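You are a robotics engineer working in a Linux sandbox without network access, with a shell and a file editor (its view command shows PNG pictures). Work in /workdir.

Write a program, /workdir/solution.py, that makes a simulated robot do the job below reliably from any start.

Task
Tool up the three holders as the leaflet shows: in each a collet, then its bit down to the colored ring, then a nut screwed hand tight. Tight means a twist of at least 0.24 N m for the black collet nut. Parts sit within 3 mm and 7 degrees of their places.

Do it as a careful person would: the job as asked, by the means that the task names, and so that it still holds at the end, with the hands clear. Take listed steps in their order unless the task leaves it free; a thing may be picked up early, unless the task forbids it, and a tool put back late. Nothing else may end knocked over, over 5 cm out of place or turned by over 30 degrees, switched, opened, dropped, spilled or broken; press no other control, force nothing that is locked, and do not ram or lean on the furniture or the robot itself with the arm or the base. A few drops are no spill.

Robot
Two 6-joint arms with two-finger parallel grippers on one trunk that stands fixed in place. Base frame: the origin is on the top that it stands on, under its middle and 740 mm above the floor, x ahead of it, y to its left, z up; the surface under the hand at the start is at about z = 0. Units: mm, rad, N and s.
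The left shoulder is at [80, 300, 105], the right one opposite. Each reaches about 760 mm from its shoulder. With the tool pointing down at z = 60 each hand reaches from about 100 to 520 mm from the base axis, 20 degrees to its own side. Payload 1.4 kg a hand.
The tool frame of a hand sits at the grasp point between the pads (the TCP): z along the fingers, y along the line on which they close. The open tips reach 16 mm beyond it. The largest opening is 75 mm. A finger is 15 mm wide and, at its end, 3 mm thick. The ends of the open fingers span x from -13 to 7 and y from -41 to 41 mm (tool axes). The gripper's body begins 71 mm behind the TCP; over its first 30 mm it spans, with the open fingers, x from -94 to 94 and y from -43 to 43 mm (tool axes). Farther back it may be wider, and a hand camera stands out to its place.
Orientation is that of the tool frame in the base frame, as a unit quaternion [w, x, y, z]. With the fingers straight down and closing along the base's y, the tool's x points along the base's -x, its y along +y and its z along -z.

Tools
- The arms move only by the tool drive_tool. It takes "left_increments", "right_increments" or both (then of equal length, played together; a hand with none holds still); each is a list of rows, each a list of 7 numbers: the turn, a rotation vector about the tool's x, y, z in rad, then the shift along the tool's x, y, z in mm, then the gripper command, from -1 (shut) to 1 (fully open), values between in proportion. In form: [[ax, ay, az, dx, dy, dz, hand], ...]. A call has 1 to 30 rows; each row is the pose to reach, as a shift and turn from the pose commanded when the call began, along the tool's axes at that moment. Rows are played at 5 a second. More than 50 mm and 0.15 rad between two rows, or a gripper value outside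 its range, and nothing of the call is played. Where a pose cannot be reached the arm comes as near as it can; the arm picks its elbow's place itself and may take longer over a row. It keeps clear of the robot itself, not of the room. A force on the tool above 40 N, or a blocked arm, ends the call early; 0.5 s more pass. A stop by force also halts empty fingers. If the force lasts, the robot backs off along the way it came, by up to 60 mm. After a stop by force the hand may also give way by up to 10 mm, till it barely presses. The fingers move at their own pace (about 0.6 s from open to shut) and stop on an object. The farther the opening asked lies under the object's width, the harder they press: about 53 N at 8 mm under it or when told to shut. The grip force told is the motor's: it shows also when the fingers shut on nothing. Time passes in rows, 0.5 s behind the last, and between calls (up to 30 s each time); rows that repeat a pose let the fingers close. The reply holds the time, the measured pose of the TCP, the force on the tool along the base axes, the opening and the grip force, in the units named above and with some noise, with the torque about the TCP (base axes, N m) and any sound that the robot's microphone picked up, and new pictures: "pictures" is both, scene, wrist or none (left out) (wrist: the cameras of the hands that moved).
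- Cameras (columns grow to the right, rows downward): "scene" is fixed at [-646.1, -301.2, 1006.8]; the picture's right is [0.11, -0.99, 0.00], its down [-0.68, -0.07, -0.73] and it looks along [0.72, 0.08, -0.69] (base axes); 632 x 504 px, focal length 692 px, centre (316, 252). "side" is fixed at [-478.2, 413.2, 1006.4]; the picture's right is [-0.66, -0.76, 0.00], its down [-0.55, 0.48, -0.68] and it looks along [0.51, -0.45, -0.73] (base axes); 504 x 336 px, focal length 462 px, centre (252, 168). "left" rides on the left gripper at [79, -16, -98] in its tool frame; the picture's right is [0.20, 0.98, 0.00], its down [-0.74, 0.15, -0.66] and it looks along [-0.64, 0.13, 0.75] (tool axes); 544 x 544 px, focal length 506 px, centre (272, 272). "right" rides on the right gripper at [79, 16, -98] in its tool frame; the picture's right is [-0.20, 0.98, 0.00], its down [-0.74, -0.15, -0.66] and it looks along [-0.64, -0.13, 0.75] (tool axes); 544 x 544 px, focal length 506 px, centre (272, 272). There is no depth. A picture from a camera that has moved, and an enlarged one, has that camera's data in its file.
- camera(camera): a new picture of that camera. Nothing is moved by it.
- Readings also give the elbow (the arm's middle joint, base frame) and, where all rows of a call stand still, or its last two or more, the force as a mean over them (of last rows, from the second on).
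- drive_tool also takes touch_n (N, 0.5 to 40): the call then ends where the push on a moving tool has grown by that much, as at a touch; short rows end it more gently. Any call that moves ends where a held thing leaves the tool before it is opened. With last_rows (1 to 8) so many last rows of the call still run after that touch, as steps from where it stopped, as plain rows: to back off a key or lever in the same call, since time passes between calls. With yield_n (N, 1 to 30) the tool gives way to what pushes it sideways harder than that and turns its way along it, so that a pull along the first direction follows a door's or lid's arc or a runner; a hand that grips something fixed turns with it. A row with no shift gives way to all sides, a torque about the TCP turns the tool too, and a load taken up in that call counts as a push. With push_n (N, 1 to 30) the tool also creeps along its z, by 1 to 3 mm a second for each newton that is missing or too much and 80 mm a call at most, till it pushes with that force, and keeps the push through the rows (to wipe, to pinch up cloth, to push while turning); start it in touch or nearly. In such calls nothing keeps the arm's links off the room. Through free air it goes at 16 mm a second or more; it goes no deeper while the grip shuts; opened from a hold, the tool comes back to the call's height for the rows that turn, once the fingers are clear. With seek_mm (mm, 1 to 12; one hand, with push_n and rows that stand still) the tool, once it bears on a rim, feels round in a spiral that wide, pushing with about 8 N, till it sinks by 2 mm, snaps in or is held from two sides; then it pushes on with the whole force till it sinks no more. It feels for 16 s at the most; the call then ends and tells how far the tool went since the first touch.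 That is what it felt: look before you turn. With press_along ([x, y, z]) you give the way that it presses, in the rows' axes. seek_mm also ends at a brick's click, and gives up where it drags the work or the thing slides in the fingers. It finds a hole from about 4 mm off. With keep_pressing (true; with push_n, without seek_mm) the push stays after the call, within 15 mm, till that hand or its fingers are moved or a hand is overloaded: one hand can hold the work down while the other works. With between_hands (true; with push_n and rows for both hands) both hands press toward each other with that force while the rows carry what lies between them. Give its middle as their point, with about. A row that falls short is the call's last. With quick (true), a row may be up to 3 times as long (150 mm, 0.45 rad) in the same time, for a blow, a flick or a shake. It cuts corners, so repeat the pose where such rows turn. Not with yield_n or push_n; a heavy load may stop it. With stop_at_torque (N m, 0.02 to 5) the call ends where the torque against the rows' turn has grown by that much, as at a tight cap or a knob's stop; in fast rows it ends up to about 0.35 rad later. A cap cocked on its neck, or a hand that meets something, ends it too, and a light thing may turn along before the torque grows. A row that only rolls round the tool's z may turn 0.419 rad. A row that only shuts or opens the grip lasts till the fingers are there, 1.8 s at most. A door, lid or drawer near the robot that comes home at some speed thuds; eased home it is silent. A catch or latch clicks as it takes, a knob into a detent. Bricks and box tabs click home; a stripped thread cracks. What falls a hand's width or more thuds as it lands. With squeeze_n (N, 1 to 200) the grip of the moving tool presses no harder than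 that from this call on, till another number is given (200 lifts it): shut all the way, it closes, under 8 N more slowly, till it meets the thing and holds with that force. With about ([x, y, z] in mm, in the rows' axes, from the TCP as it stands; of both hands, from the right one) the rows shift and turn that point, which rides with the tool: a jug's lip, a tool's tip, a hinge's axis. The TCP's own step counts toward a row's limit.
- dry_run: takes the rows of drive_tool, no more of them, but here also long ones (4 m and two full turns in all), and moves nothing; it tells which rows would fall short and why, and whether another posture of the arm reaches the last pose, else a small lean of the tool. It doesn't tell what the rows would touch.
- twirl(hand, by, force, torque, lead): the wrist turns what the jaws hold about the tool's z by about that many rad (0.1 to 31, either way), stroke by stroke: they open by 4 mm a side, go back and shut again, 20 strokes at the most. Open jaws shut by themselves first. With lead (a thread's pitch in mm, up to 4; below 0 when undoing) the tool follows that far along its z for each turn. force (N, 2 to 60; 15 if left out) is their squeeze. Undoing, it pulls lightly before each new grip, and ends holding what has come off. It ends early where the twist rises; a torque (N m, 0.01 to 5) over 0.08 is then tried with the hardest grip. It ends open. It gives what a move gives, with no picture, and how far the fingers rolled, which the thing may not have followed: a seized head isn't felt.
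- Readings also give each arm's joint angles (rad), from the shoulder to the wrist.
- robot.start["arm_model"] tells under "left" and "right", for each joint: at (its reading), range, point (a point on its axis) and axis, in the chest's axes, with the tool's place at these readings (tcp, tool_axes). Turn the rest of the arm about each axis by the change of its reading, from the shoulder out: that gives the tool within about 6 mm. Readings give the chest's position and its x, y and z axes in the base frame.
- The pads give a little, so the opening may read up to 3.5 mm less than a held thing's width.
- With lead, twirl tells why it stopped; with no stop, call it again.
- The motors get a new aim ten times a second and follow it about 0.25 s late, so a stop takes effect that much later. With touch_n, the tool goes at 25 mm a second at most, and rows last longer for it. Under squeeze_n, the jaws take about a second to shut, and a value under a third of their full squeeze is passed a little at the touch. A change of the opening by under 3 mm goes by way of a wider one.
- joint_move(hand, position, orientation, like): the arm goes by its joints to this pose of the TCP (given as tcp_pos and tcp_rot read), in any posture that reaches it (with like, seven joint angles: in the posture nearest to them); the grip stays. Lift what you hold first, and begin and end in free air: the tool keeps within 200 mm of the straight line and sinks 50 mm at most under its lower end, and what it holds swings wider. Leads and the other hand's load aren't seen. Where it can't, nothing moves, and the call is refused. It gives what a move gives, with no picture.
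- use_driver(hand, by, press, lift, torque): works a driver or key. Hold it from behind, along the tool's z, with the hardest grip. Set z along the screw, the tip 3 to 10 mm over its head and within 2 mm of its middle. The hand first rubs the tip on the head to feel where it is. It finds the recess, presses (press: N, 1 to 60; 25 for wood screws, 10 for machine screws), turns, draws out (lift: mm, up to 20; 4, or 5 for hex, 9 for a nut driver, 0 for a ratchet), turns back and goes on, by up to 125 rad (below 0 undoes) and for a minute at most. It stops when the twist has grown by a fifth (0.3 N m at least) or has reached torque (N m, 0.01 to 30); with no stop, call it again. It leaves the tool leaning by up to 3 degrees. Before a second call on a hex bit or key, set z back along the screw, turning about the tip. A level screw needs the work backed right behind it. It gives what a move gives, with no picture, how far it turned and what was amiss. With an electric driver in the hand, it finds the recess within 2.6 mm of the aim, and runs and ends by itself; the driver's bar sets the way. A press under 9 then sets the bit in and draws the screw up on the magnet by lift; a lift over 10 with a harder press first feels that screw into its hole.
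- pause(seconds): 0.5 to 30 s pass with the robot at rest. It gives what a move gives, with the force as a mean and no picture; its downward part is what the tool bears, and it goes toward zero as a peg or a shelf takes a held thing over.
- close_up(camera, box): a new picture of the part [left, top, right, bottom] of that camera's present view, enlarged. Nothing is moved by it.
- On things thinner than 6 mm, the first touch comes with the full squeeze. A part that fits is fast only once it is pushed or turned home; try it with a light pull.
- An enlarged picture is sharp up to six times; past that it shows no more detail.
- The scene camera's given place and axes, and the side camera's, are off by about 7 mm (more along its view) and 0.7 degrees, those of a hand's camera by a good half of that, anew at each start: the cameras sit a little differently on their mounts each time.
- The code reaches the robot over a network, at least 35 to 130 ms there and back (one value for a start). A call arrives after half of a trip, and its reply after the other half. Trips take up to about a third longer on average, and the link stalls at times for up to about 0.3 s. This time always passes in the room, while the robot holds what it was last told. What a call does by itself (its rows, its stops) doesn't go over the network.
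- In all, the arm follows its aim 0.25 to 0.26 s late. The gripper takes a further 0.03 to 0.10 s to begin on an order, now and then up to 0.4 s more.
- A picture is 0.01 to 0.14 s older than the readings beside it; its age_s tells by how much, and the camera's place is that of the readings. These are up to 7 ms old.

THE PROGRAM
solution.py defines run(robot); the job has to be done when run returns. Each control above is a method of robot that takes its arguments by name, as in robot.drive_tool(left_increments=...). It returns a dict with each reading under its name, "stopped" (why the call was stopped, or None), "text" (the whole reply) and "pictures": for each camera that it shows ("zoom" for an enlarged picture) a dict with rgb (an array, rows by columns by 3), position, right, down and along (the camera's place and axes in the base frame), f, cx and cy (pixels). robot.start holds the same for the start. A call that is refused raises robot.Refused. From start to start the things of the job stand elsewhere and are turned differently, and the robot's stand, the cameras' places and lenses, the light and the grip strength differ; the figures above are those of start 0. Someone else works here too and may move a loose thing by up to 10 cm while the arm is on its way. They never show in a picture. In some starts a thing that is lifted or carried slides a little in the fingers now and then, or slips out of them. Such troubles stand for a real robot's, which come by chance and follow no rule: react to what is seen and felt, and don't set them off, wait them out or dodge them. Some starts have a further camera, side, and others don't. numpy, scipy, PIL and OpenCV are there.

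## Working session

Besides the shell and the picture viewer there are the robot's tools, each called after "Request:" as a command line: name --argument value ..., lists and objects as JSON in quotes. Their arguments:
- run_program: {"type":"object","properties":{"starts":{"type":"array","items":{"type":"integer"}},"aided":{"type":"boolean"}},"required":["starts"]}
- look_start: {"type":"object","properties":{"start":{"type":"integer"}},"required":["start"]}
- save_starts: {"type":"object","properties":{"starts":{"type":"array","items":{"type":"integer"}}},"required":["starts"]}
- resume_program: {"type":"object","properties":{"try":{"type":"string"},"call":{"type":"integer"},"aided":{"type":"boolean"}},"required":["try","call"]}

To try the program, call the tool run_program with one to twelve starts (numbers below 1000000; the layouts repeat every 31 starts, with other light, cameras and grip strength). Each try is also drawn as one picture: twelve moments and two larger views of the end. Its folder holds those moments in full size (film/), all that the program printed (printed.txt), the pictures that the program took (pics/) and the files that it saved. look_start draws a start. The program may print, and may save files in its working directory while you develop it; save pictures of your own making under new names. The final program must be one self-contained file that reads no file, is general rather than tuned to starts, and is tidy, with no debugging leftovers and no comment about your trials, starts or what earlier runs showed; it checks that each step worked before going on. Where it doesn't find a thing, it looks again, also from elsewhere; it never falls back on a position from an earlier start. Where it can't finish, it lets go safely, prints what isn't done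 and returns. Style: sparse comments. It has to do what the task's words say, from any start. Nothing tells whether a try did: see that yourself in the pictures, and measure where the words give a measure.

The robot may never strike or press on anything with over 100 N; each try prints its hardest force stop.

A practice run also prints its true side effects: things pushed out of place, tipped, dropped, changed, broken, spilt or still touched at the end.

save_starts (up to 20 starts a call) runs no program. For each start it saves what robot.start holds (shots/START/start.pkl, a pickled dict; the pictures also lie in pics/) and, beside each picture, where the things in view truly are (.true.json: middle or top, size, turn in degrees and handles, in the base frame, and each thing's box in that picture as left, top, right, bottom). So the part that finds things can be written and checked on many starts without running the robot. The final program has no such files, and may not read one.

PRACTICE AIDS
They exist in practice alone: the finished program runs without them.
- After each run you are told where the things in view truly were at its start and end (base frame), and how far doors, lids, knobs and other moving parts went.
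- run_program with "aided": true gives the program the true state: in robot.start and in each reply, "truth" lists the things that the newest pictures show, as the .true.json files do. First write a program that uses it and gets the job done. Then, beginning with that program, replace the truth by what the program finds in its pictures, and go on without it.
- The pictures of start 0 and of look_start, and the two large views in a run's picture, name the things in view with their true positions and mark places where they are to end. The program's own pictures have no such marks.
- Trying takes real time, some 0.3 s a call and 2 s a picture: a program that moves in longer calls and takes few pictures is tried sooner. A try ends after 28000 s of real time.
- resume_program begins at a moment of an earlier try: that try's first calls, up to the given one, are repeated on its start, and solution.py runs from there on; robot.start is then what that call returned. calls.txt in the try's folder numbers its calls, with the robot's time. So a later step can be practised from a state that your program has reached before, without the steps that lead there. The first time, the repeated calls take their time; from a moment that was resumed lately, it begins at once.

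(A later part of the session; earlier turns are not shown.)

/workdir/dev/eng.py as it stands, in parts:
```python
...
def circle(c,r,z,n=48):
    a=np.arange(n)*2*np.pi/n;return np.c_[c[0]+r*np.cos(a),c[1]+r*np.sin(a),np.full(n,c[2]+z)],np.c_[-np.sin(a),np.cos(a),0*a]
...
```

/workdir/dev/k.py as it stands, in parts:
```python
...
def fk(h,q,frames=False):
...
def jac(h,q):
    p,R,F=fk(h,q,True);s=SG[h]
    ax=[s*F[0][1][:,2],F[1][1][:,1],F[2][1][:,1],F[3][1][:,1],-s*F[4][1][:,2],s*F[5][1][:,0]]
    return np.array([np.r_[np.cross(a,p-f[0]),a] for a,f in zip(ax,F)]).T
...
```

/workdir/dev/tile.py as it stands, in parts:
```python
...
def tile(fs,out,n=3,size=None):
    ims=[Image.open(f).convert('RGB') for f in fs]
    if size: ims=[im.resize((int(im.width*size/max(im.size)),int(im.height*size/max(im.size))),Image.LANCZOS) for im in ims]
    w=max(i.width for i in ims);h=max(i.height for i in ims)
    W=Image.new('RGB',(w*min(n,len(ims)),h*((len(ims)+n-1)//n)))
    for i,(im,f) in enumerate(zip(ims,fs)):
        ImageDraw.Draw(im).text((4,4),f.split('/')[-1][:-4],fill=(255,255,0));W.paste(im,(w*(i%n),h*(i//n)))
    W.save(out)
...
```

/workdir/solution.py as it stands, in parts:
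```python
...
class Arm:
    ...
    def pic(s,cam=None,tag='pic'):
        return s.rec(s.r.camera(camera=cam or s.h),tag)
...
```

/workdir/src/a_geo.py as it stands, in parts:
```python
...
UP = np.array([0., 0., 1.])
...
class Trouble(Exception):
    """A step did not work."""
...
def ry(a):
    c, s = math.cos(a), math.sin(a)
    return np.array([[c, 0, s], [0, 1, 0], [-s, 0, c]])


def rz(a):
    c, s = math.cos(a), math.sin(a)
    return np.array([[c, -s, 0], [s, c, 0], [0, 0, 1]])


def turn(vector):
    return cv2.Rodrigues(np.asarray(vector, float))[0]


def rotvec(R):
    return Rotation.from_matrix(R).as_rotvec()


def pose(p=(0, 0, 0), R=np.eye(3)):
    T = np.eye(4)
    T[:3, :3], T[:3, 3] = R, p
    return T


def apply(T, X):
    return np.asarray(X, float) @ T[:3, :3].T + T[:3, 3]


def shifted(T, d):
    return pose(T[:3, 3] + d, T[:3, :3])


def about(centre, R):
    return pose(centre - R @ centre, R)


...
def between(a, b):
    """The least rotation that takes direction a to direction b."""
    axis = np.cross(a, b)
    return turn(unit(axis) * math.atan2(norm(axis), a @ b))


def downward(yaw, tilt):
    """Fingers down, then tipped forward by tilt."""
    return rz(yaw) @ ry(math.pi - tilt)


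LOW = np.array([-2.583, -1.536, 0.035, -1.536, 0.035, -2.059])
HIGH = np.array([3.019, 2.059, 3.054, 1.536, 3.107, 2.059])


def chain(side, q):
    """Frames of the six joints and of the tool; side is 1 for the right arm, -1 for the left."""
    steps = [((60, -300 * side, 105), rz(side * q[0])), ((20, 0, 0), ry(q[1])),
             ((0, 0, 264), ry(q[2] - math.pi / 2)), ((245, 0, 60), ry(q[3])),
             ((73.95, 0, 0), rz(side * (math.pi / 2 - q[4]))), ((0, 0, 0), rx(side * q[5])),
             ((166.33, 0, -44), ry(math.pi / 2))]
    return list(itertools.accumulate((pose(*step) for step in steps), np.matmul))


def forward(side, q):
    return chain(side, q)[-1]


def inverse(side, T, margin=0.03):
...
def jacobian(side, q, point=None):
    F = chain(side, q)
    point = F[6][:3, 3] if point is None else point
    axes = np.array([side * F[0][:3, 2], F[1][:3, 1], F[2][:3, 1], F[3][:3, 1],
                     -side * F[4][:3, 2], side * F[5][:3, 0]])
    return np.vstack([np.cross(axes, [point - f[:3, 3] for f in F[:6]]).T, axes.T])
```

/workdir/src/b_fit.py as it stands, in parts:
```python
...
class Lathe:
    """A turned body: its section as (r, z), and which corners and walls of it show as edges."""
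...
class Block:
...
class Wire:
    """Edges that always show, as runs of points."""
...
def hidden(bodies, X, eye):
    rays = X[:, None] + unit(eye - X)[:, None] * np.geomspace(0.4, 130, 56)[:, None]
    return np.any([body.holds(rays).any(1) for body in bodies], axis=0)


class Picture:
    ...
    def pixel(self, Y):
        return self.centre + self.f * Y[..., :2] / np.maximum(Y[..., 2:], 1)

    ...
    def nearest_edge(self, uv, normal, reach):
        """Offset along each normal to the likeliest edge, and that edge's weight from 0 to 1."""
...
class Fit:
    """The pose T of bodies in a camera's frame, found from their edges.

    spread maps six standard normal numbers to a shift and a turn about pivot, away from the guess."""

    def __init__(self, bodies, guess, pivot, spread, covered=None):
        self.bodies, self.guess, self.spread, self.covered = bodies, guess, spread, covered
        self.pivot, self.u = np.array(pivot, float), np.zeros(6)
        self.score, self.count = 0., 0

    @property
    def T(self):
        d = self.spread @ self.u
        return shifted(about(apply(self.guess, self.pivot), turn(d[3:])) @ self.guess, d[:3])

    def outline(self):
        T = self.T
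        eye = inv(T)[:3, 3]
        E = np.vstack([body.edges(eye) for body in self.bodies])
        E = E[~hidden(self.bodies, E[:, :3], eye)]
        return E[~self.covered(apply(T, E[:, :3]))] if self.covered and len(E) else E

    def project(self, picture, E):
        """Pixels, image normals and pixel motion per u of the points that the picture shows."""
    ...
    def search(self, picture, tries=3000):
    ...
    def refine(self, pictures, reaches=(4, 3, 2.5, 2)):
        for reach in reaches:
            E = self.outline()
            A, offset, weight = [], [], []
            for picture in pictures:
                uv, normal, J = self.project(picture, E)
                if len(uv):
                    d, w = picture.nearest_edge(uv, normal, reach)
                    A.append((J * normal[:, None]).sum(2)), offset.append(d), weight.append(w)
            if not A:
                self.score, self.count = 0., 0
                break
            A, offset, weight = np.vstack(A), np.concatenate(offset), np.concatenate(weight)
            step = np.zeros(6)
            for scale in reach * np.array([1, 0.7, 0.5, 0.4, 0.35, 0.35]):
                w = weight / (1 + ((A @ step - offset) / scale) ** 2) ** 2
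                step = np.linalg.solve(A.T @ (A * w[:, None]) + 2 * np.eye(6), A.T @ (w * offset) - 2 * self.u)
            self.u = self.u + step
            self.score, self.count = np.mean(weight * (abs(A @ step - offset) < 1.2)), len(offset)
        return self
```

View /workdir/v/a.png

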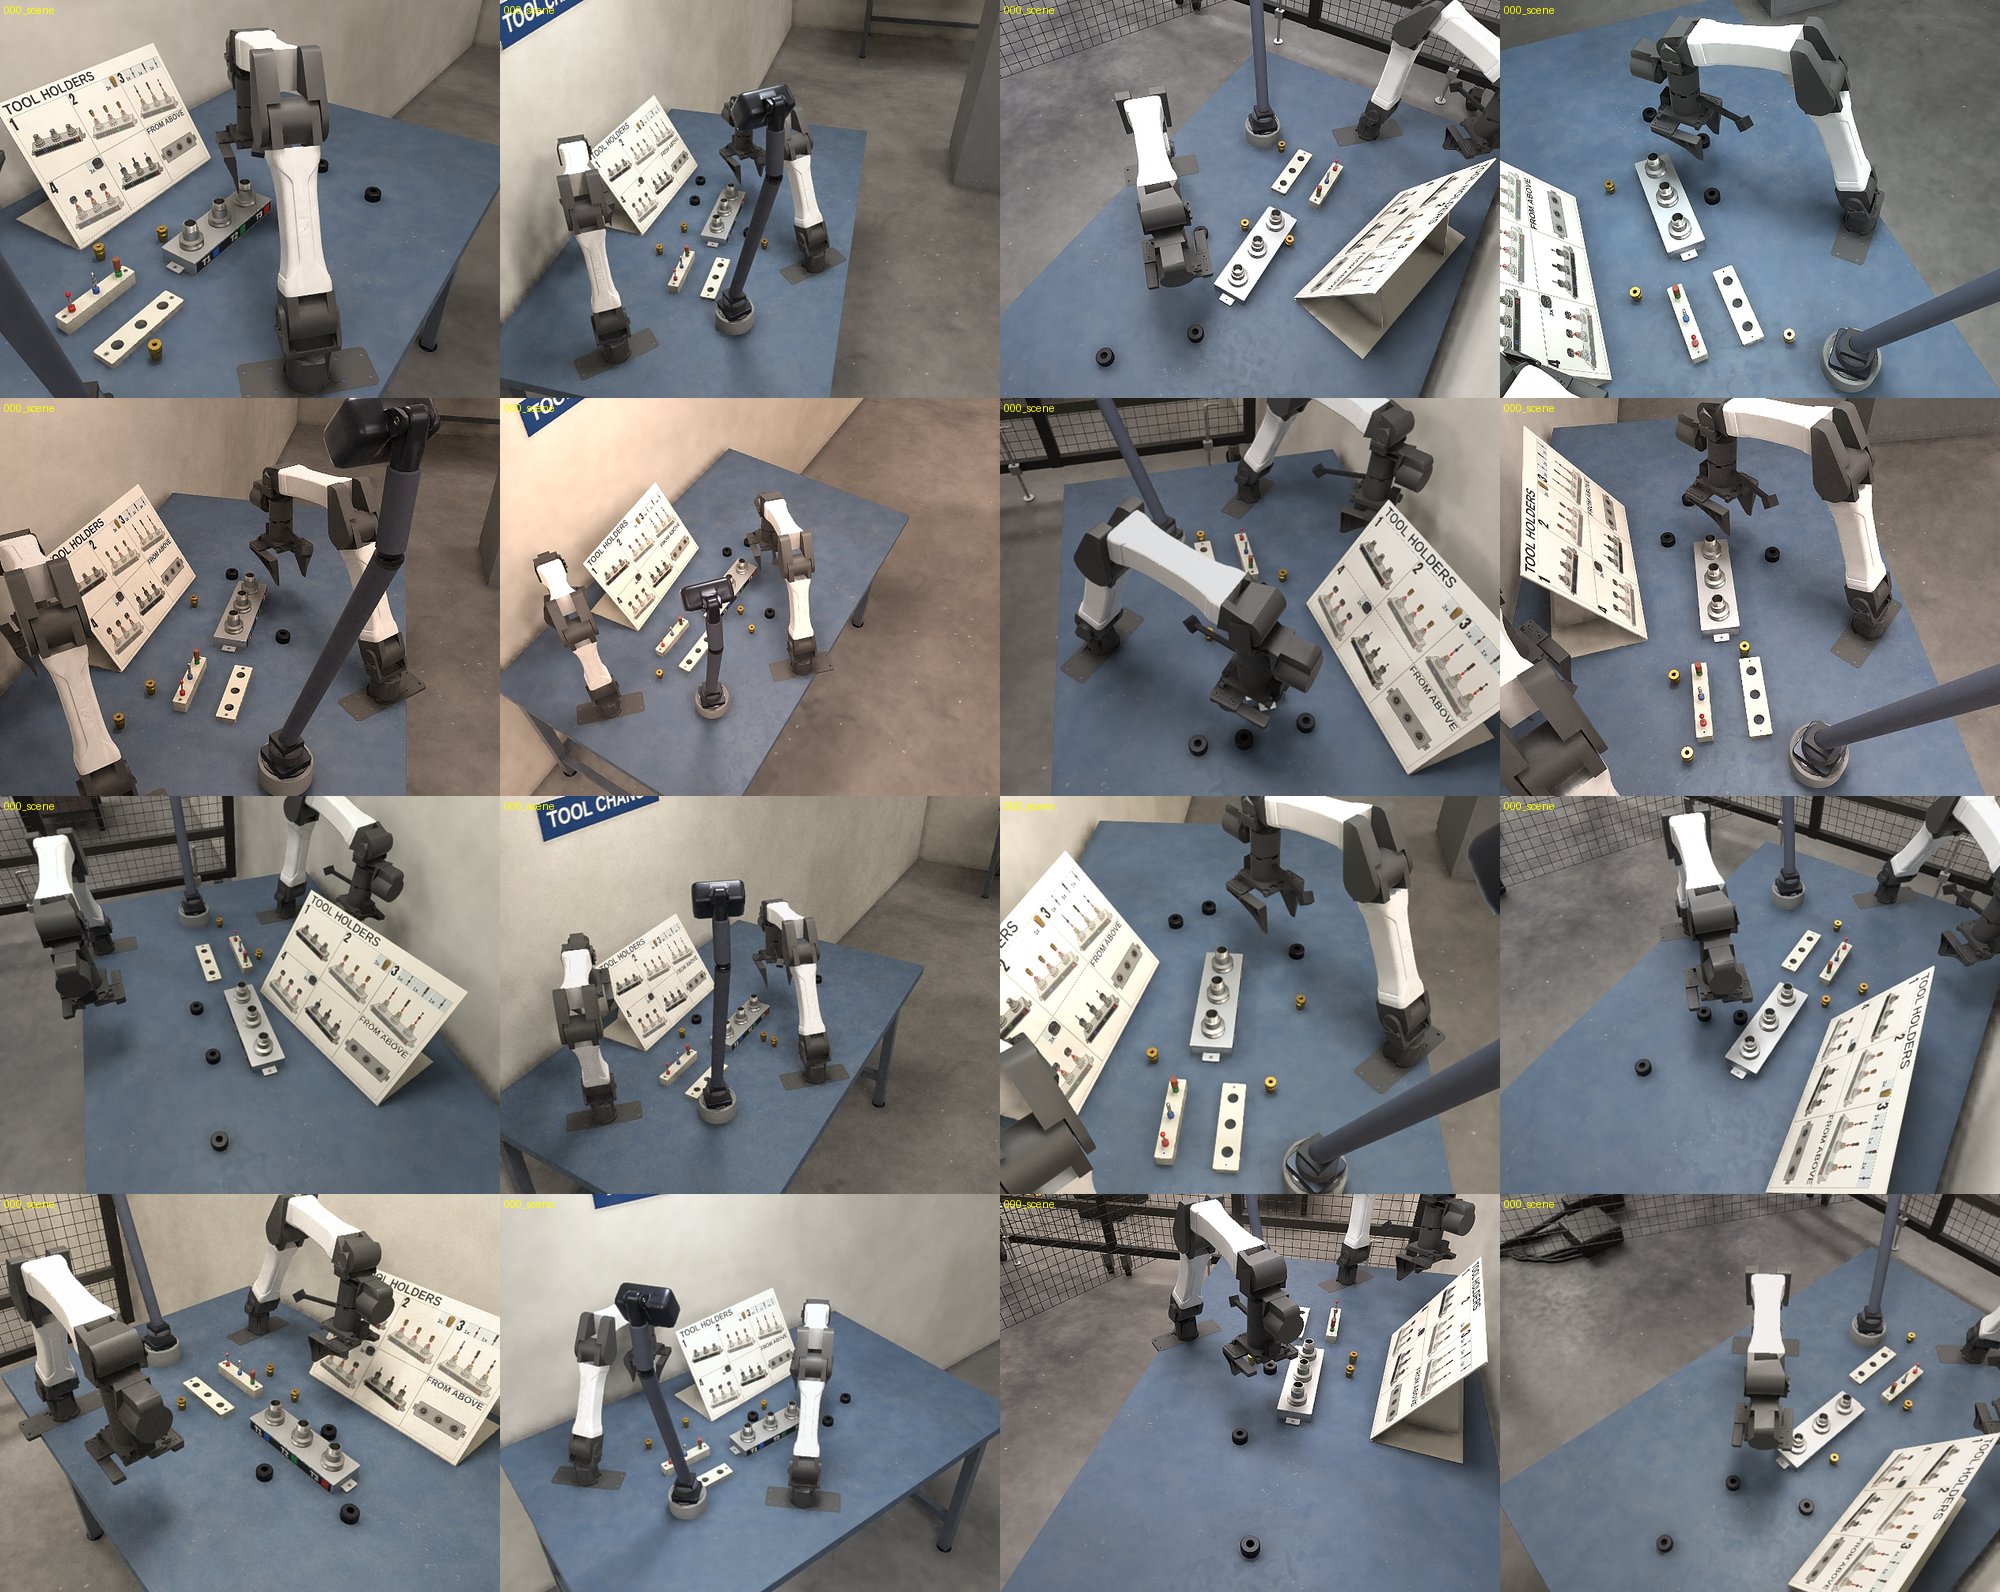

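```bash
cd /workdir/src; python3 - <<'E'
import re
s=open('a_geo.py').read()
old=s[s.index('def chain(side, q):'):s.index('def forward(side, q):')]
new='''LINKS = np.array([(60, 0, 105), (20, 0, 0), (0, 0, 264), (245, 0, 60), (73.95, 0, 0), (0, 0, 0)])
AXES = [2, 1, 1, 1, 2, 0]
FLANGE = pose((166.33, 0, -44), ry(math.pi / 2))


def senses(side):
    return np.array([side, 1, 1, 1, -side, side])


def chain(side, q):
    """Frames of the six joints and of the tool; side is 1 for the right arm, -1 for the left."""
    angles = np.moveaxis((q - np.array([0, 0, 1, 0, 1, 0]) * math.pi / 2) * senses(side), -1, 0)
    frames, T = [], pose((0, -300 * side, 0))
    for link, axis, c, s in zip(LINKS, AXES, np.cos(angles), np.sin(angles)):
        step = np.tile(pose(link), c.shape + (1, 1))
        i, j = (axis + 1) % 3, (axis + 2) % 3
        step[..., i, i], step[..., i, j], step[..., j, i], step[..., j, j] = c, -s, s, c
        T = T @ step
        frames.append(T)
    return frames + [T @ FLANGE]


'''
s=s.replace(old,new).replace('LOW = np.array([-2.583, -1.536, 0.035, -1.536, 0.035, -2.059])\nHIGH = np.array([3.019, 2.059, 3.054, 1.536, 3.107, 2.059])\n\n\n','LOW = np.array([-2.583, -1.536, 0.035, -1.536, 0.035, -2.059])\nHIGH = np.array([3.019, 2.059, 3.054, 1.536, 3.107, 2.059])\n')
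old=s[s.index("    axes = np.array([side * F[0]"):s.index("    return np.vstack([np.cross(axes")]
s=s.replace(old,"    axes = np.array([f[:3, axis] for f, axis in zip(F, AXES)]) * senses(side)[:, None]\n")
open('a_geo.py','w').write(s)
s=open('b_fit.py').read()
s=s.replace("        self.score, self.count = 0., 0\n\n    @property","        self.score, self.count, self.sureness = 0., 0, np.zeros((6, 6))\n\n    @property")
s=s.replace("""                step = np.linalg.solve(A.T @ (A * w[:, None]) + 2 * np.eye(6), A.T @ (w * offset) - 2 * self.u)
""","""                self.sureness = A.T @ (A * w[:, None])
                step = np.linalg.solve(self.sureness + 2 * np.eye(6), A.T @ (w * offset) - 2 * self.u)
""")
s=s.replace("""    def outline(self):""","""    @property
    def covariance(self):
        return self.spread @ inv(self.sureness / 9 + 0.01 * np.eye(6)) @ self.spread.T

    def outline(self):""")
open('b_fit.py','w').write(s)
E
cat > c_things.py <<'E'

# ---------------------------------------------------------------- the things

MOUTH = 74.4
SEATED = 52.0
RING_IN_STAND = 26.3
COLOURS = ('blue', 'green', 'red')
HOLDER_X = (-85, 0, 85)
BIT_X = {'blue': 0, 'green': 50, 'red': -50}
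BIT_TOP = {'blue': 44, 'green': 37.5, 'red': 40}
SHANK = 24.3


def holder_body(x):
    return Lathe([(0, 26), (23, 26.4), (23, 30.4), (19.5, 34.4), (23, 38.4), (23, 42.45), (14.7, 42.45), (15, 60.5),
                  (11.9, 60.5), (12.5, 73.6), (10.57, MOUTH), (7.5, 50), (0, 50)], [1, 2, 4, 5, 6, 7, 8, 9, 10],
                 [6, 8], (x, 0, 0))


def collet_body(at=(0, 0, 0)):
    return Lathe([(7.4, 0), (10.05, 22.3), (8.6, 23), (8.6, 24.5), (10.05, 24.5), (10.05, 30.1), (9.35, 31), (4.2, 31),
                  (3.1, 29.5), (3.1, 0)], [0, 1, 4, 5, 6, 7, 8], [0, 4], at)


def nut_body(at=(0, 0, 0)):
    return Lathe([(16.9, 0), (16.95, 18), (15, 21), (7.2, 21), (7.2, 18), (12.6, 18), (12.6, 0)], [0, 1, 2, 3], [0], at)


def bit_body(colour, at=(0, 0, 0)):
    """The origin is at the underside of the ring."""
    low = [(0, -SHANK), (3, -SHANK), (3, 0), (5.94, 0), (5.94, 8.4)]
    if colour == 'blue':
        return Lathe(low + [(3, 8.4), (3, 41.4), (0, 44)], [1, 3, 4, 6], [1, 3, 5], at)
    if colour == 'green':
        return Lathe(low + [(3, 8.4), (3, 16), (5.97, 16), (5.97, 36.6), (0, 37.5)], [1, 3, 4, 7, 8], [1, 3, 7], at)
    return Lathe(low + [(1.8, 8.4), (1.8, 32), (4, 34.5), (4, 37.5), (0, 40)], [1, 3, 4], [1, 3, 5], at)


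RACK = [Block(250, 80.1, 25.9)] + [holder_body(x) for x in HOLDER_X]
STAND = [Block(147.4, 29.3, 25.1)] + [Lathe([(0, 20), (4.47, 20), (4.47, 25.8), (0, 25.8)], [2], at=(x, 0, 0))
                                      for x in (-65.6, 65.6)]

FINGER_RUNS = ([(7, 23.6, -50), (6.8, 7.6, -11.2), (6.7, 3, 15)],
               [(5.5, 0, 16), (-4.4, 0, 16), (-16.3, 0, 3), (-55.5, 2.8, -40)])
PAD = np.array([0., 0., 11.])


def finger_thickness(z):
    return np.interp(z, (-50, -11.2, 15), (23.6, 7.6, 3))


def finger_back(z):
    return np.interp(z, (-70, -40, 3, 16), (-95, -55.5, -16.3, -4.4))


def behind_fingers(X, eye, gap):
    """Which points, given in the tool's frame, the fingers or the palm hide from the eye."""
    d = X - eye

    def crossing(axis, value):
        t = (value - eye[axis]) / np.where(abs(d[:, axis]) < 1e-6, 1e-6, d[:, axis])
        return (t > 0) & (t < 1), (eye + t[:, None] * d).T

    met, (x, y, z) = crossing(0, 6.8)
    out = met & ((z < -66) | (z < 16.7) & (abs(y) > gap / 2 - 0.7) & (abs(y) < gap / 2 + finger_thickness(z) + 0.9))
    for s in (-1, 1):
        met, (x, y, z) = crossing(1, s * (gap / 2 - 0.3))
        out |= met & (z < 16.7) & (x < 7.5) & (x > finger_back(z) - 1)
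    return out


def hand_spheres(side, gap):
    """Spheres (x, y, z, radius) in the tool's frame that enclose the hand and its camera."""
    finger = [(4, 1.5, 13, 3), (-2, 1.5, 13, 3), (2, 2, 6, 5), (-7, 2, 6, 5), (0, 3, -4, 7), (-14, 3, -5, 7),
              (-2, 6, -20, 10), (-27, 5, -21, 9), (-6, 9, -38, 13), (-40, 8, -40, 13),
              (-8, 12, -57, 16), (-40, 12, -58, 16), (-74, 12, -63, 17)]
    body = [(x, s * 20, -88, 25) for x in (-16, -45, -74) for s in (-1, 1)]
    rest = [(-44, 0, -115, 36), (-44, 0, -145, 36), (84, 16 * side, -103, 19), (55, 11 * side, -112, 11),
            (20, 5 * side, -124, 11)]
    return np.array([(x, s * (gap / 2 + y), z, r) for s in (-1, 1) for x, y, z, r in finger] + body + rest, float)

E
cat > d_est.py <<'E'

# ---------------------------------------------------------------- where things are

class Estimate:
    """One Kalman filter over the errors of the arms and cameras and the places of the things."""

    def __init__(self):
        self.x, self.P, self.slots = np.zeros(0), np.zeros((0, 0)), {}

    def __getitem__(self, key):
        return self.x[self.slots[key]]

    def put(self, key, mean, sigma):
        if key not in self.slots:
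            self.slots[key] = np.arange(len(sigma)) + len(self.x)
            self.x, self.P = np.pad(self.x, (0, len(sigma))), np.pad(self.P, (0, len(sigma)))
        i = self.slots[key]
        self.x[i], self.P[i], self.P[:, i] = mean, 0, 0
        self.P[i, i] = np.square(sigma)

    def doubt(self, key, sigma):
        i = self.slots[key]
        self.P[i, i] += np.square(sigma)

    def slope(self, keys, function):
        value = function()
        J = np.zeros((len(value), len(self.x)))
        for i in np.concatenate([self.slots[key] for key in keys]):
            self.x[i] += 1e-5
            J[:, i] = (function() - value) / 1e-5
            self.x[i] -= 1e-5
        return value, J

    def spread(self, keys, function, noise):
        J = self.slope(keys, function)[1]
        return np.linalg.cholesky(J @ self.P @ J.T + noise)

    def correct(self, keys, miss, noise):
        """Moves the estimate so that miss() comes to zero; a surprising measurement counts for less."""
        before = self.x.copy()
        for _ in range(2):
            r, J = self.slope(keys, miss)
            r = r - J @ (self.x - before)
            S = J @ self.P @ J.T
            surprise = r @ np.linalg.solve(S + noise, r)
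            K = self.P @ J.T @ inv(S + noise * max(1, surprise / 12))
            self.x = before - K @ r
        self.P = self.P - K @ J @ self.P
        self.P = (self.P + self.P.T) / 2


def difference(A, B, pivot):
    return np.r_[apply(A, pivot) - apply(B, pivot), rotvec(A[:3, :3] @ B[:3, :3].T)]


class Thing:
    def __init__(self, estimate, kind, bodies, place, sigma):
        self.estimate, self.kind, self.bodies = estimate, kind, list(bodies)
        estimate.put(self, place, sigma)

    @property
    def T(self):
        x, y, yaw = self.estimate[self]
        return pose((x, y, 0), rz(yaw))

    @property
    def p(self):
        return self.T[:3, 3]


class Sight:
    """The pictures taken from one place by one camera."""

    SLACK = np.diag(np.square([0.8, 0.8, 0.8, 0.004, 0.004, 0.004]))

    def __init__(self, owner, shot, locate, covered):
        self.owner, self.pictures, self.locate, self.covered = owner, [Picture(shot)], locate, covered

    @property
    def T(self):
        return self.locate()

    def zoom(self, points, least=50):
        """Adds a close-up of the given points."""
        wide = self.pictures[0]
        uv = wide.pixel(apply(inv(self.T), points))
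        half = min(max(np.ptp(uv, axis=0).max() / 2, least), 200) * wide.size / wide.size.min()
        middle = np.clip((uv.min(0) + uv.max(0)) / 2, half, wide.size - half)
        box = [int(v) for v in np.r_[middle - half, middle + half]]
        self.pictures.append(Picture(self.owner.robot.close_up(camera=self.owner.name, box=box)['pictures']['zoom']))

    def fit(self, bodies, guess, pivot, spread, covered):
        size = abs(spread[:3]).sum(1).max()
        fit = Fit(bodies, guess, pivot, spread, covered).search(self.pictures[0], 20000 if size > 8 else 3000)
        if size > 8:
            narrow = np.minimum(norm(spread, axis=1), (2, 2, 3, 0.02, 0.02, 0.02))
            second = Fit(bodies, fit.T, pivot, np.diag(narrow), covered).search(self.pictures[0])
            fit.u = np.linalg.solve(spread, difference(second.T, guess, pivot))
        fit.refine(self.pictures[:1])
        return fit.refine(self.pictures, (6, 4, 3, 2, 2)) if len(self.pictures) > 1 else fit

    def find(self, thing, pivot, least=0.55):
        """Fits a thing where it is expected; gives its pose as this sight shows it, or None."""
        estimate, keys = thing.estimate, (self.owner, thing)

        def expected():
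            return inv(self.T) @ thing.T

        guess = expected()
        spread = estimate.spread(keys, lambda: difference(expected(), guess, pivot), self.SLACK * 2)
        self.last = fit = self.fit(thing.bodies, guess, pivot, spread, self.covered)
        if fit.score < least or fit.count < 50:
            return None
        estimate.correct(keys, lambda: difference(expected(), fit.T, pivot), fit.covariance + self.SLACK)
        return self.T @ fit.T

E
cat > e_arm.py <<'E'

# ---------------------------------------------------------------- the arms

# Friction holds a joint until its command leads it by LAG; a one-row pulse beyond KICK moves it by GAIN of the excess.
LAG = np.array([0.008, 0.022, 0.016, 0.017, 0.016, 0.014])
KICK = np.array([0.012, 0.043, 0.027, 0.028, 0.027, 0.022])
GAIN = np.array([0.3, 0.75, 0.6, 0.45, 0.3, 0.35])
MIDDLE = np.array([0.4, 0.3, 1.4, 1.3, 1.57, 0])


class Arm:
    def __init__(self, robot, name, estimate):
        self.robot, self.name, self.estimate = robot, name, estimate
        self.side = 1 if name == 'right' else -1
        self.foot = np.array([60., -300. * self.side, 0.])
        self.read(robot.start)
        self.command, self.opening, self.held = None, 75., None
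        self.kick = np.array([KICK, KICK])
        self.mount = inv(forward(self.side, self.q)) @ Picture(robot.start['pictures'][name]).pose
        self.calibrate_mount(Picture(robot.start['pictures'][name]))
        # Joint offsets and gains, shift and lean of the foot, turn of the camera.
        estimate.put(self, 0, np.repeat([0.02, 0.035, 0.01, 10, 0.012, 0.005], [3, 3, 6, 3, 3, 3]))
        estimate.correct([self], lambda: (self.tool - forward(self.side, self.q))[:3, 3], 64 * np.eye(3))

    def calibrate_mount(self, picture):
        runs = [(np.array(run) + (0, self.gap / 2, 0)) * (1, s, 1) for run in FINGER_RUNS for s in (-1, 1)]
        spread = np.diag([4, 4, 4, 0.004, 0.004, 0.004])
        fit = Fit([Wire(runs, 1.7)], inv(self.mount), self.mount[:3, 3], spread).search(picture, 10000)
        self.calibrated = fit.refine([picture]).score > 0.75
        if self.calibrated:
            self.mount = inv(fit.T)

    def read(self, reply):
        self.reply, name = reply, self.name
        q = np.array(reply[name + '_joint angles'])[[0, 1, 3, 4, 5, 6]]
        told = pose(reply[name + '_tcp_pos'], Rotation.from_quat(np.roll(reply[name + '_tcp_rot'], -1)).as_matrix())
        w = np.repeat([1 / 0.07, 1 / 8e-4], 3)
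        A = np.vstack([jacobian(self.side, q) * w[:, None], np.eye(6) / 4e-4])
        b = np.r_[difference(told, forward(self.side, q), (0, 0, 0)) * w, np.zeros(6)]
        self.q = q + np.linalg.lstsq(A, b, rcond=None)[0]
        self.gap = reply[name + '_finger_gap']
        self.force, self.moment = np.array(reply[name + '_force']), np.array(reply[name + '_moment'])

    @property
    def base(self):
        e = self.estimate[self]
        return shifted(about(self.foot, turn(e[15:18])), e[12:15])

    def frames(self, q):
        e, base = self.estimate[self], self.base
        return [base @ frame for frame in chain(self.side, q + e[:6] + e[6:12] * (q - MIDDLE))]

    @property
    def tool(self):
        return self.frames(self.q)[-1]

    @property
    def eye(self):
        """The camera in the tool's frame."""
        return self.mount @ pose(R=turn(self.estimate[self][18:]))

    def joints(self, T, margin=0.04):
        """The readings at which the tool truly has pose T, or None."""
        e, q = self.estimate[self], inverse(self.side, inv(self.base) @ T, -0.2)
        if q is not None:
            q = (q - e[:6] + e[6:12] * MIDDLE) / (1 + e[6:12])
            if np.all((q > LOW + margin) & (q < HIGH - margin)):
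                return q
        return None

    def sight(self):
        shots = self.reply.get('pictures') or {}
        shot = shots[self.name] if self.name in shots else self.robot.camera(camera=self.name)['pictures'][self.name]
        q, gap, eye = self.q, self.gap, self.eye

        def covered(Y, by_load=True):
            X = apply(eye, Y)
            out = behind_fingers(X, eye[:3, 3], gap)
            if by_load and self.held:
                into = inv(self.held.in_hand)
                out |= hidden(self.held.bodies, apply(into, X), apply(into, eye[:3, 3]))
            return out

        return Sight(self, shot, lambda: self.frames(q)[-1] @ self.eye, covered)

    def hold_still(self):
        """Makes the present pose the commanded one."""
        self.command = forward(self.side, np.clip(self.q, LOW + 0.005, HIGH - 0.005))
        w = np.roll(Rotation.from_matrix(self.command[:3, :3]).as_quat(), 1)
        self.read(self.robot.joint_move(hand=self.name, position=self.command[:3, 3].tolist(), orientation=w.tolist()))

    def play(self, commands, opening=None, look=False, **options):
        """Plays joint commands, one row each, and gives the reason if the robot stopped early."""
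        if self.command is None:
            self.hold_still()
        self.opening = self.opening if opening is None else opening
        poses = [self.command]
        for goal in forward(self.side, np.clip(commands, LOW + 0.002, HIGH - 0.002)):
            start = poses[-1]
            d = difference(goal, start, (0, 0, 0))
            n = math.ceil(max(norm(d[:3]) / 48, norm(d[3:]) / 0.145, 1))
            poses += [pose(start[:3, 3] + d[:3] * k / n, turn(d[3:] * k / n) @ start[:3, :3]) for k in range(1, n + 1)]
        for first in range(1, len(poses), 30):
            steps = inv(self.command) @ np.array(poses[first:first + 30])
            rows = [[*rotvec(T[:3, :3]).tolist(), *T[:3, 3].tolist(), self.opening / 37.5 - 1] for T in steps]
            wanted = {'pictures': 'wrist'} if look and first + 30 >= len(poses) else {}
            self.read(self.robot.drive_tool(**{self.name + '_increments': rows}, **wanted, **options))
            self.command = self.command @ steps[-1]
            if self.reply['stopped']:
                self.command = None
                return self.reply['stopped']
        return None

    def follow(self, way, relax=True, **options):
        """Moves through joint positions, leading each joint by what its friction takes."""
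        way = np.array(way)
        ahead = way[np.minimum(np.arange(len(way)) + 1, len(way) - 1)] - np.vstack([self.q, way[:-1]])
        led = way + LAG * np.clip(ahead / 0.002, -1, 1)
        return self.play([*led, led[-1], way[-1]] if relax else led, **options)

    def line(self, goal, step):
        start = self.tool
        d = difference(goal, start, (0, 0, 0))
        n = math.ceil(max(norm(d[:3]) / step, norm(d[3:]) / 0.12, 1))
        way = [self.joints(pose(start[:3, 3] + d[:3] * k / n, turn(d[3:] * k / n) @ start[:3, :3]), -0.02)
               for k in range(1, n + 1)]
        if any(q is None for q in way):
            raise Trouble('a pose is out of reach')
        return way

    def glide(self, goal, step=15, **options):
        return self.follow(self.line(goal, step), **options)

    def grip(self, opening, **options):
        return self.play([self.q] * 2, opening, **options)

    def nudge(self, error):
        """Moves the joints by small amounts: by a pulse, or for more by a short steady lead."""
        start, sign, size = self.q, np.sign(error), abs(error)
        back, joint = (sign < 0).astype(int), np.arange(6)
        far = size > 0.012
        pulse = np.where(far, 0, sign * (self.kick[back, joint] + size / GAIN))
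        lead = np.where(far, error + sign * LAG, 0)
        rows = [start + lead] * 2 * int(far.any()) + [start + lead + pulse, start + error * np.where(far, 1, 0.6)]
        self.play(rows)
        short = np.where(far, 0, size - sign * (self.q - start)) * abs(sign)
        self.kick[back, joint] = np.clip(self.kick[back, joint] + np.clip(0.5 * short / GAIN, -0.004, 0.005),
                                         0.5 * KICK, 1.7 * KICK)

    def settle(self, goal, point, sideways, height=1.5, tries=10):
        """Brings a point of the tool to where it is in pose goal; the wrist takes up the last sideways error."""
        target, wanted = apply(goal, point), self.joints(goal, -0.02)
        if wanted is None:
            raise Trouble('a pose is out of reach')
        for _ in range(tries):
            miss = target - apply(self.tool, point)
            error = wanted - self.q
            J = jacobian(self.side, self.q, apply(forward(self.side, self.q), point))[:3]
            move = np.where(abs(error) > (0.006, 0.012, 0.012, 0.02, 0.02, 0.025), error, 0)
            if norm(miss[:2]) < sideways and abs(miss[2]) < height and not move[3:].any():
                return True
            if abs((miss - J @ move)[2]) > 0.7 * height:
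                move[1] += (miss - J @ move)[2] / J[2, 1]
            move[3:5] += np.linalg.solve(J[:2, 3:5], (miss - J @ move)[:2])
            self.nudge(np.where(abs(move) * norm(J, axis=0) > 0.4 * sideways, move, 0))
        return False

E
cd ../dev; cat > dbg.py <<'E'


# ================================================================ practice-only logging
import pickle, time as _time, traceback
np.set_printoptions(precision=2, suppress=True, linewidth=200)
LOG = []
NOTES = []


def overlay(pic, fits, label=''):
    im = (255 * (pic.rgb / 255.) ** .75).astype(np.uint8)
    for F in fits:
        uv, n, _ = F.project(pic, F.outline())
        if not len(uv): continue
        d, w = pic.nearest_edge(uv, n, 2)
        for p, g in zip(uv, (abs(d) < 1.2) & (w > .3)):
            cv2.circle(im, tuple(np.round((p - .5) * 16).astype(int)), 13, (0, 255, 0) if g else (255, 0, 255), -1, cv2.LINE_AA, 4)
    cv2.putText(im, label, (5, 30), 0, .5, (255, 255, 0)); return im


class Spy:
    def __init__(s, robot):
        s._r, s.start, s.Refused, s.n, s.t = robot, robot.start, robot.Refused, 0, 0.

    def __getattr__(s, name):
        def call(**kw):
            s.n += 1
            try:
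                r = getattr(s._r, name)(**kw)
            except s.Refused as e:
                print('  REFUSED', s.n, name, e); raise
            s.t = r.get('time', s.t)
            LOG.append((s.n, name, kw, {k: v for k, v in r.items() if k != 'pictures'}))
            extra = [l for l in r['text'].split('\n') if l and not l.startswith(('time', 'left_', 'right_', 'chest'))]
            if name != 'dry_run' and (r['stopped'] or any('picture' not in l.lower() for l in extra)): print('  !!', s.n, name, r['stopped'], extra)
            return r
        return call


_fit = Sight.fit
def _logged_fit(self, bodies, guess, pivot, spread, covered):
    F = _fit(self, bodies, guess, pivot, spread, covered)
    n = self.owner.robot.n; k = len(NOTES); NOTES.append(0)
    d = difference(F.T, guess, pivot)
    print(f'   fit#{k} call {n} nb={len(bodies)} score {F.score:.2f} n {F.count} moved', d[:3], np.degrees(d[3:]), '|u| %.1f' % norm(F.u))
    cv2.imwrite(f'fit{k:03d}_{n:03d}.jpg', np.hstack([overlay(p, [F], f'#{k} call {n} {F.score:.2f}') for p in self.pictures])[..., ::-1], [1, 85])
    return F
Sight.fit = _logged_fit
_run = run
def run(robot):
    spy = Spy(robot)
    try:
        _run(spy)
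    except Exception:
        print(traceback.format_exc())
    finally:
        print('calls', spy.n, 'time', spy.t)
        pickle.dump(LOG, open('log.pkl', 'wb'))
E
cat > x5.py <<'E'

def grasp_pose(base, low, yaw, tilt):
    R = downward(yaw, tilt)
    sink = max(-(R @ (np.array(c) - PAD))[2] for c in ((6.8, 0, 16), (-4.4, 0, 16)))
    return pose(base + UP * (low + sink) - R @ PAD, R)


def tr(A, name):
    for t in A.reply.get('truth') or []:
        if name in t['name']: print('     truth', t['name'], t['centre'], t['tilt'], t.get('foot_top_z'), t.get('yaw'))


def st(A, tag):
    print(tag, 'call', A.robot.n, 't', A.robot.t, 'tcp', A.tool[:3, 3], 'gap', A.gap, 'F', A.force, 'M', A.moment, 'cmd-q', (inverse(A.side, A.command, -1) - A.q) * 1000 if A.command is not None else None)


def move(A, T, **kw):
    q = A.joints(T)
    d = difference(T, A.tool, (0, 0, 0))
    n = math.ceil(max(norm(d[:3]) / 38, norm(d[3:]) / 0.11, 1))
    return A.follow([A.q + (q - A.q) * k / n for k in range(1, n + 1)], **kw)


def in_hand(A, S, part, pivot, wide=1.):
    eye = A.eye
    R = eye[:3, :3].T
    sp = np.zeros((6, 6)); sp[:3, :3] = R @ np.diag([1.5 * wide, .6, 1.5 * wide]); sp[3:, 3:] = R @ np.diag([.015, .025 * wide, .015])
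    F = S.fit(part.bodies, inv(eye) @ part.in_hand, pivot, sp, lambda Y: S.covered(Y, False))
    part.in_hand = eye @ F.T
    print('   in hand', apply(part.in_hand, pivot), 'axis', part.in_hand[:3, 2], 'world', apply(A.tool @ part.in_hand, pivot), (A.tool @ part.in_hand)[:3, 2])


def pick(A, part, thing, local, low, yaw, tilt, opening, pivot, hover):
    base = apply(thing.T, local)
    for h in hover:
        G = grasp_pose(base, low, yaw, tilt)
        if h == hover[0]: move(A, shifted(G, UP * h), opening=opening, look=True)
        else: A.glide(shifted(G, UP * h), look=True)
        S = A.sight(); T = S.find(thing, np.array(local) + pivot); base = apply(T, local); st(A, f'look {h}'); print('  base', base)
    G = grasp_pose(base, low, yaw, tilt)
    n = A.robot.n; print(A.settle(shifted(G, UP * hover[-1]), PAD, 1.5, 4), A.robot.n - n)
    A.glide(G, 6); print('after glide', apply(A.tool, PAD) - apply(G, PAD))
    n = A.robot.n; print(A.settle(G, PAD, 1., 1.2), A.robot.n - n, apply(A.tool, PAD) - apply(G, PAD))
    before = A.tool
    A.grip(0, look=True); st(A, 'gripped'); print('  moved', A.tool[:3, 3] - before[:3, 3])
    part.in_hand = inv(A.tool) @ pose(base); A.held = part
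    in_hand(A, A.sight(), part, pivot)


def run(robot):
    E = Estimate(); A = Arm(robot, 'right', E); d = math.radians
    print(A.mount, A.calibrated)
    rack = Thing(E, 'rack', RACK, (417.1, -219.2, d(-45)), (2, 2, .005))
    stand = Thing(E, 'stand', STAND + [bit_body(c, (BIT_X[c], 0, RING_IN_STAND)) for c in COLOURS], (261.6, 7.1, d(-45)), (2, 2, .005))
    col = Thing(E, 'collet', [collet_body()], (130, -86, 0), (3, 3, .01))
    nut = Thing(E, 'nut', [nut_body()], (422, -361, 0), (3, 3, .01))
    A.hold_still()
    T1 = apply(rack.T, (-85, 0, 0))
    A.glide(shifted(A.tool, (-40, 0, 10)))
    move(A, pose((340, -260, 150), downward(d(10), d(12))), look=True)
    A.sight().find(rack, (0, 0, 50))
    move(A, pose(T1 + (0, 0, 140), downward(d(25), d(8))), look=True)
    A.sight().find(rack, (-85, 0, 50)); print(E[A] * 1000)
    # collet
    move(A, pose((170, -110, 130), downward(d(70), d(8))))
    pick(A, col, col, (0, 0, 0), 19, d(72), d(8), 50, (0, 0, 25), [70, 25])
    A.glide(shifted(A.tool, UP * 100), 20, look=True); tr(A, 'collet')
    def above(h, yaw, base, tip=(0, 0, 0)):
        R = downward(yaw, 0); H = A.held.in_hand
        R = between(R @ H[:3, 2], UP) @ R
        return pose(base + UP * h - R @ apply(H, tip), R)
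    move(A, above(MOUTH + 25, d(25), T1), look=True)
    for h in (25, 4):
        S = A.sight(); S.zoom([T1 + UP * 55, T1 + UP * (MOUTH + h + 35)], 80); in_hand(A, S, col, (0, 0, 25)); T = S.find(rack, (-85, 0, 65)); base = apply(T, (-85, 0, MOUTH)) - UP * MOUTH
        tr(A, 'collet'); print('base', base)
        G = above(MOUTH + 4, d(25), base)
        if h > 4: A.glide(G, 8)
        n = robot.n; print(A.settle(G, col.in_hand[:3, 3], .6), robot.n - n, apply(A.tool, col.in_hand[:3, 3]) - base); A.play([A.q], look=True)
    for h in (-8, -17, -21, -26):
        A.glide(above(MOUTH + h, d(25), base), 4); st(A, f'down {h}'); print(apply(A.tool, col.in_hand[:3, 3]) - base - UP * MOUTH)
    A.grip(34, look=True); A.held = None; tr(A, 'collet')
    A.glide(shifted(A.tool, UP * 40), 10, look=True); tr(A, 'collet')
    S = A.sight(); S.zoom([T1 + UP * 55, T1 + UP * 85], 60); T = S.find(rack, (-85, 0, 55))
    F = S.fit([collet_body()], inv(S.T) @ T @ pose((-85, 0, 52)), (0, 0, 30), np.diag([2, 2, 2, .01, .01, .01]), S.covered)
    rel = inv(T) @ S.T @ F.T; print('seated', rel[:3, 3], rel[:3, 2], apply(rel, (0, 0, 31)))
    # bit
    bit = Thing(E, 'bit', [bit_body('blue')], (0, 0, 0), (1, 1, 1))
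    move(A, pose((290, -60, 140), downward(d(55), d(8))))
    pick(A, bit, stand, (0, 0, RING_IN_STAND), 1.5, d(55), d(8), 36, (0, 0, 5), [85, 45])
    A.glide(shifted(A.tool, UP * 12), 3); st(A, 'lift'); A.glide(shifted(A.tool, UP * 25), 5); st(A, 'lift')
    A.glide(shifted(A.tool, UP * 60), 15, look=True); tr(A, 'drill')
    S = A.sight(); S.zoom([apply(A.tool @ bit.in_hand, (0, 0, z)) for z in (-30, 50)]); in_hand(A, S, bit, (0, 0, 0))
    tip = (0, 0, -SHANK)
    move(A, above(83 + 20, d(25), T1, tip), look=True)
    S = A.sight(); S.zoom([T1 + UP * 65, T1 + UP * 145], 80); in_hand(A, S, bit, (0, 0, 0)); tr(A, 'drill')
E
cat > ../build.sh <<'E'
#!/bin/bash
# usage: build.sh [experiment.py]   (practice build with logging)
cd /workdir; cat src/[a-y]_*.py $1 dev/dbg.py > solution.py; python3 -m py_compile solution.py
E
chmod +x ../build.sh; cd ..; ./build.sh dev/x5.py; cd dev; python3 -c "
from lib import *
import k
for s,h in((1,'right'),(-1,'left')):
    q=np.array([.3,.4,1.3,1.2,1.4,.5]);p,R=k.fk(h,q);T=forward(s,q);print(T[:3,3]-p,abs(T[:3,:3]-R).max(),inverse(s,T)-q,abs(jacobian(s,q)-k.jac(h,q)).max())
class R: start=start(1)
A=Arm(R,'right',Estimate());print(A.mount,A.calibrated,A.joints(A.tool)-A.q)
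%timeit=0
" 2>&1 | head; python3 -c "
from lib import *
import k
for s,h in((1,'right'),(-1,'left')):
    q=np.array([.3,.4,1.3,1.2,1.4,.5]);p,R=k.fk(h,q);T=forward(s,q);print(T[:3,3]-p,abs(T[:3,:3]-R).max(),inverse(s,T)-q,abs(jacobian(s,q)-k.jac(h,q)).max())
class R: start=start(1)
E=Estimate();A=Arm(R,'right',E);print(A.mount,A.calibrated,A.joints(A.tool)-A.q)
rack = Thing(E, 'rack', RACK, (417.1, -219.2, -.785), (2, 2, .005))
t=time.time();S=A.sight();print(S.find(rack,(85,0,50)),S.last.score,time.time()-t,E[A])
"
```

```text
  File "<string>", line 8
    %timeit=0
    ^
SyntaxError: invalid syntax
[0. 0. 0.] 0.0 [-0.  0.  0. -0.  0. -0.] 0.0
[0. 0. 0.] 0.0 [-0.  0.  0. -0.  0. -0.] 0.0
[[ -0.204  -0.739  -0.642  75.61 ]
 [  0.979  -0.154  -0.134  18.63 ]
 [ -0.     -0.656   0.755 -91.222]
 [  0.      0.      0.      1.   ]] True [-0.  0.  0. -0.  0. -0.]
[[   0.706    0.708   -0.001  416.891]
 [  -0.708    0.706   -0.001 -219.199]
 [   0.       0.001    1.      -0.003]
 [   0.       0.       0.       1.   ]] 0.86403435 0.3020310401916504 [ 0.01   0.01   0.005  0.022  0.021 -0.029 -0.001  0.    -0.     0.    -0.    -0.     5.944  0.267  2.254 -0.002  0.004  0.004  0.001  0.    -0.001]
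```

Request:
run_program --starts '[1]' --aided true

```text
start 1: the program ran to its end; ended at 58 s after 42 calls; force stops 0; side effects: th drill is still touched; picture: runs/010_start1/film.png
truly, at the start (base frame, mm): spring collet middle [130.0, -86.0, 16.0], turned -122.0 degrees; spring collet middle [414.0, -106.0, 16.0], turned 51.0 degrees; spring collet middle [380.0, 10.0, 16.0], turned 4.0 degrees; blue drill bit middle [262.0, 7.0, 36.0], turned -45.0 degrees; green sanding drum middle [297.0, -28.0, 33.0], turned -45.0 degrees; red ball probe middle [226.0, 42.0, 34.0], turned -45.0 degrees; black collet nut middle [622.0, -486.0, 11.0], turned -136.0 degrees; black collet nut middle [422.0, -361.0, 11.0], turned -4.0 degrees; black collet nut middle [482.0, -562.0, 11.0], turned -95.0 degrees; tooling leaflet middle [629.0, -22.0, 133.0], turned -42.0 degrees
truly, at the end (base frame, mm): spring collet middle [357.0, -159.0, 73.0], turned -168.0 degrees; spring collet middle [414.0, -106.0, 16.0], turned 51.0 degrees; spring collet middle [380.0, 10.0, 16.0], turned 4.0 degrees; blue drill bit middle [360.0, -163.0, 138.0], turned -76.0 degrees; green sanding drum middle [297.0, -28.0, 33.0], turned -45.0 degrees; red ball probe middle [226.0, 42.0, 34.0], turned -45.0 degrees; black collet nut middle [622.0, -486.0, 11.0], turned -136.0 degrees; black collet nut middle [422.0, -361.0, 11.0], turned -4.0 degrees; black collet nut middle [482.0, -562.0, 11.0], turned -95.0 degrees; tooling leaflet middle [629.0, -22.0, 133.0], turned -42.0 degrees
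None ["right joints allow a turn about the tool's z of: [1.92, -2.269]"]
   fit#12 call 32 nb=6 score 0.94 n 469 moved [ 0.6  -0.96  0.68] [-0.37  0.31  0.21] |u| 1.8
look 45 call 32 t 44.0 tcp [258.09   5.8   89.03] gap 36.4 F [0.3 0.9 0.7] M [-0.04  0.02  0.  ] cmd-q [ -4.36  -3.61   4.57 -12.23   7.81  -0.84]
  base [261.76   7.27  25.49]
  !! 33 drive_tool None ["right joints allow a turn about the tool's z of: [1.92, -2.269]"]
True 1
  !! 34 drive_tool None ["right joints allow a turn about the tool's z of: [1.92, -2.269]"]
after glide [-1.09 -0.45  1.59]
  !! 35 drive_tool None ["right joints allow a turn about the tool's z of: [1.92, -2.269]"]
True 1 [-0.23 -0.4  -0.82]
  !! 36 drive_tool None ["right joints allow a turn about the tool's z of: [1.92, -2.269]"]
gripped call 36 t 50.0 tcp [260.45   5.7   42.87] gap 10.4 F [-0.1  0.9  0.3] M [ 0.01  0.03 -0.04] cmd-q [-0.15 -0.14 -0.19 -0.13  0.59 -0.09]
  moved [-0.18 -0.   -0.09]
   fit#13 call 36 nb=1 score 0.58 n 96 moved [-0.1  -0.17 -0.09] [-0.04 -0.07 -0.09] |u| 0.2
   in hand [-0.17 -0.17 12.59] axis [-0.13 -0.   -0.99] world [261.69   7.08  30.42] [-0.  0.  1.]
  !! 37 drive_tool None ["right joints allow a turn about the tool's z of: [1.92, -2.269]"]
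lift call 37 t 51.9 tcp [260.11   5.91  51.44] gap 10.4 F [-0.4  0.6 -0.4] M [0.02 0.01 0.03] cmd-q [-0.59 -8.28 -2.59  4.73  1.22 -0.39]
  !! 38 drive_tool None ["right joints allow a turn about the tool's z of: [1.92, -2.269]"]
lift call 38 t 53.9 tcp [260.2    5.77  70.76] gap 10.4 F [-0.8  0.6 -1.5] M [ 0.04 -0.03 -0.01] cmd-q [  0.3  -14.4   -3.37   5.14   0.01   0.  ]
  !! 39 drive_tool None ["right joints allow a turn about the tool's z of: [1.92, -2.269]"]
     truth blue drill bit [262.0, 7.0, 123.0] 1 [88.0, 157.0] -45.0
  !! 40 close_up None ['2.26 times; it has an f, cx and cy of its own']
   fit#14 call 40 nb=1 score 0.82 n 194 moved [-0.01  0.36 -1.15] [-1.53 -0.12 -0.18] |u| 1.4
   in hand [ 0.97 -0.07 16.44] axis [-0.11  0.01 -0.99] world [261.43   6.88 112.85] [-0.01 -0.    1.  ]
  !! 41 drive_tool None ["right joints allow a turn about the tool's z of: [2.094, -2.094]"]
  !! 42 close_up None ['3.18 times; it has an f, cx and cy of its own']
   fit#15 call 42 nb=1 score 0.87 n 161 moved [-0.    0.03 -0.05] [-0.22  0.09  0.09] |u| 0.2
   in hand [ 0.98 -0.07 16.38] axis [-0.1   0.01 -0.99] world [ 358.48 -161.22  126.25] [-0.    0.01  1.  ]
     truth blue drill bit [360.0, -163.0, 138.0] 2 [103.0, 172.0] -76.0
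calls 42 time 58.3
```

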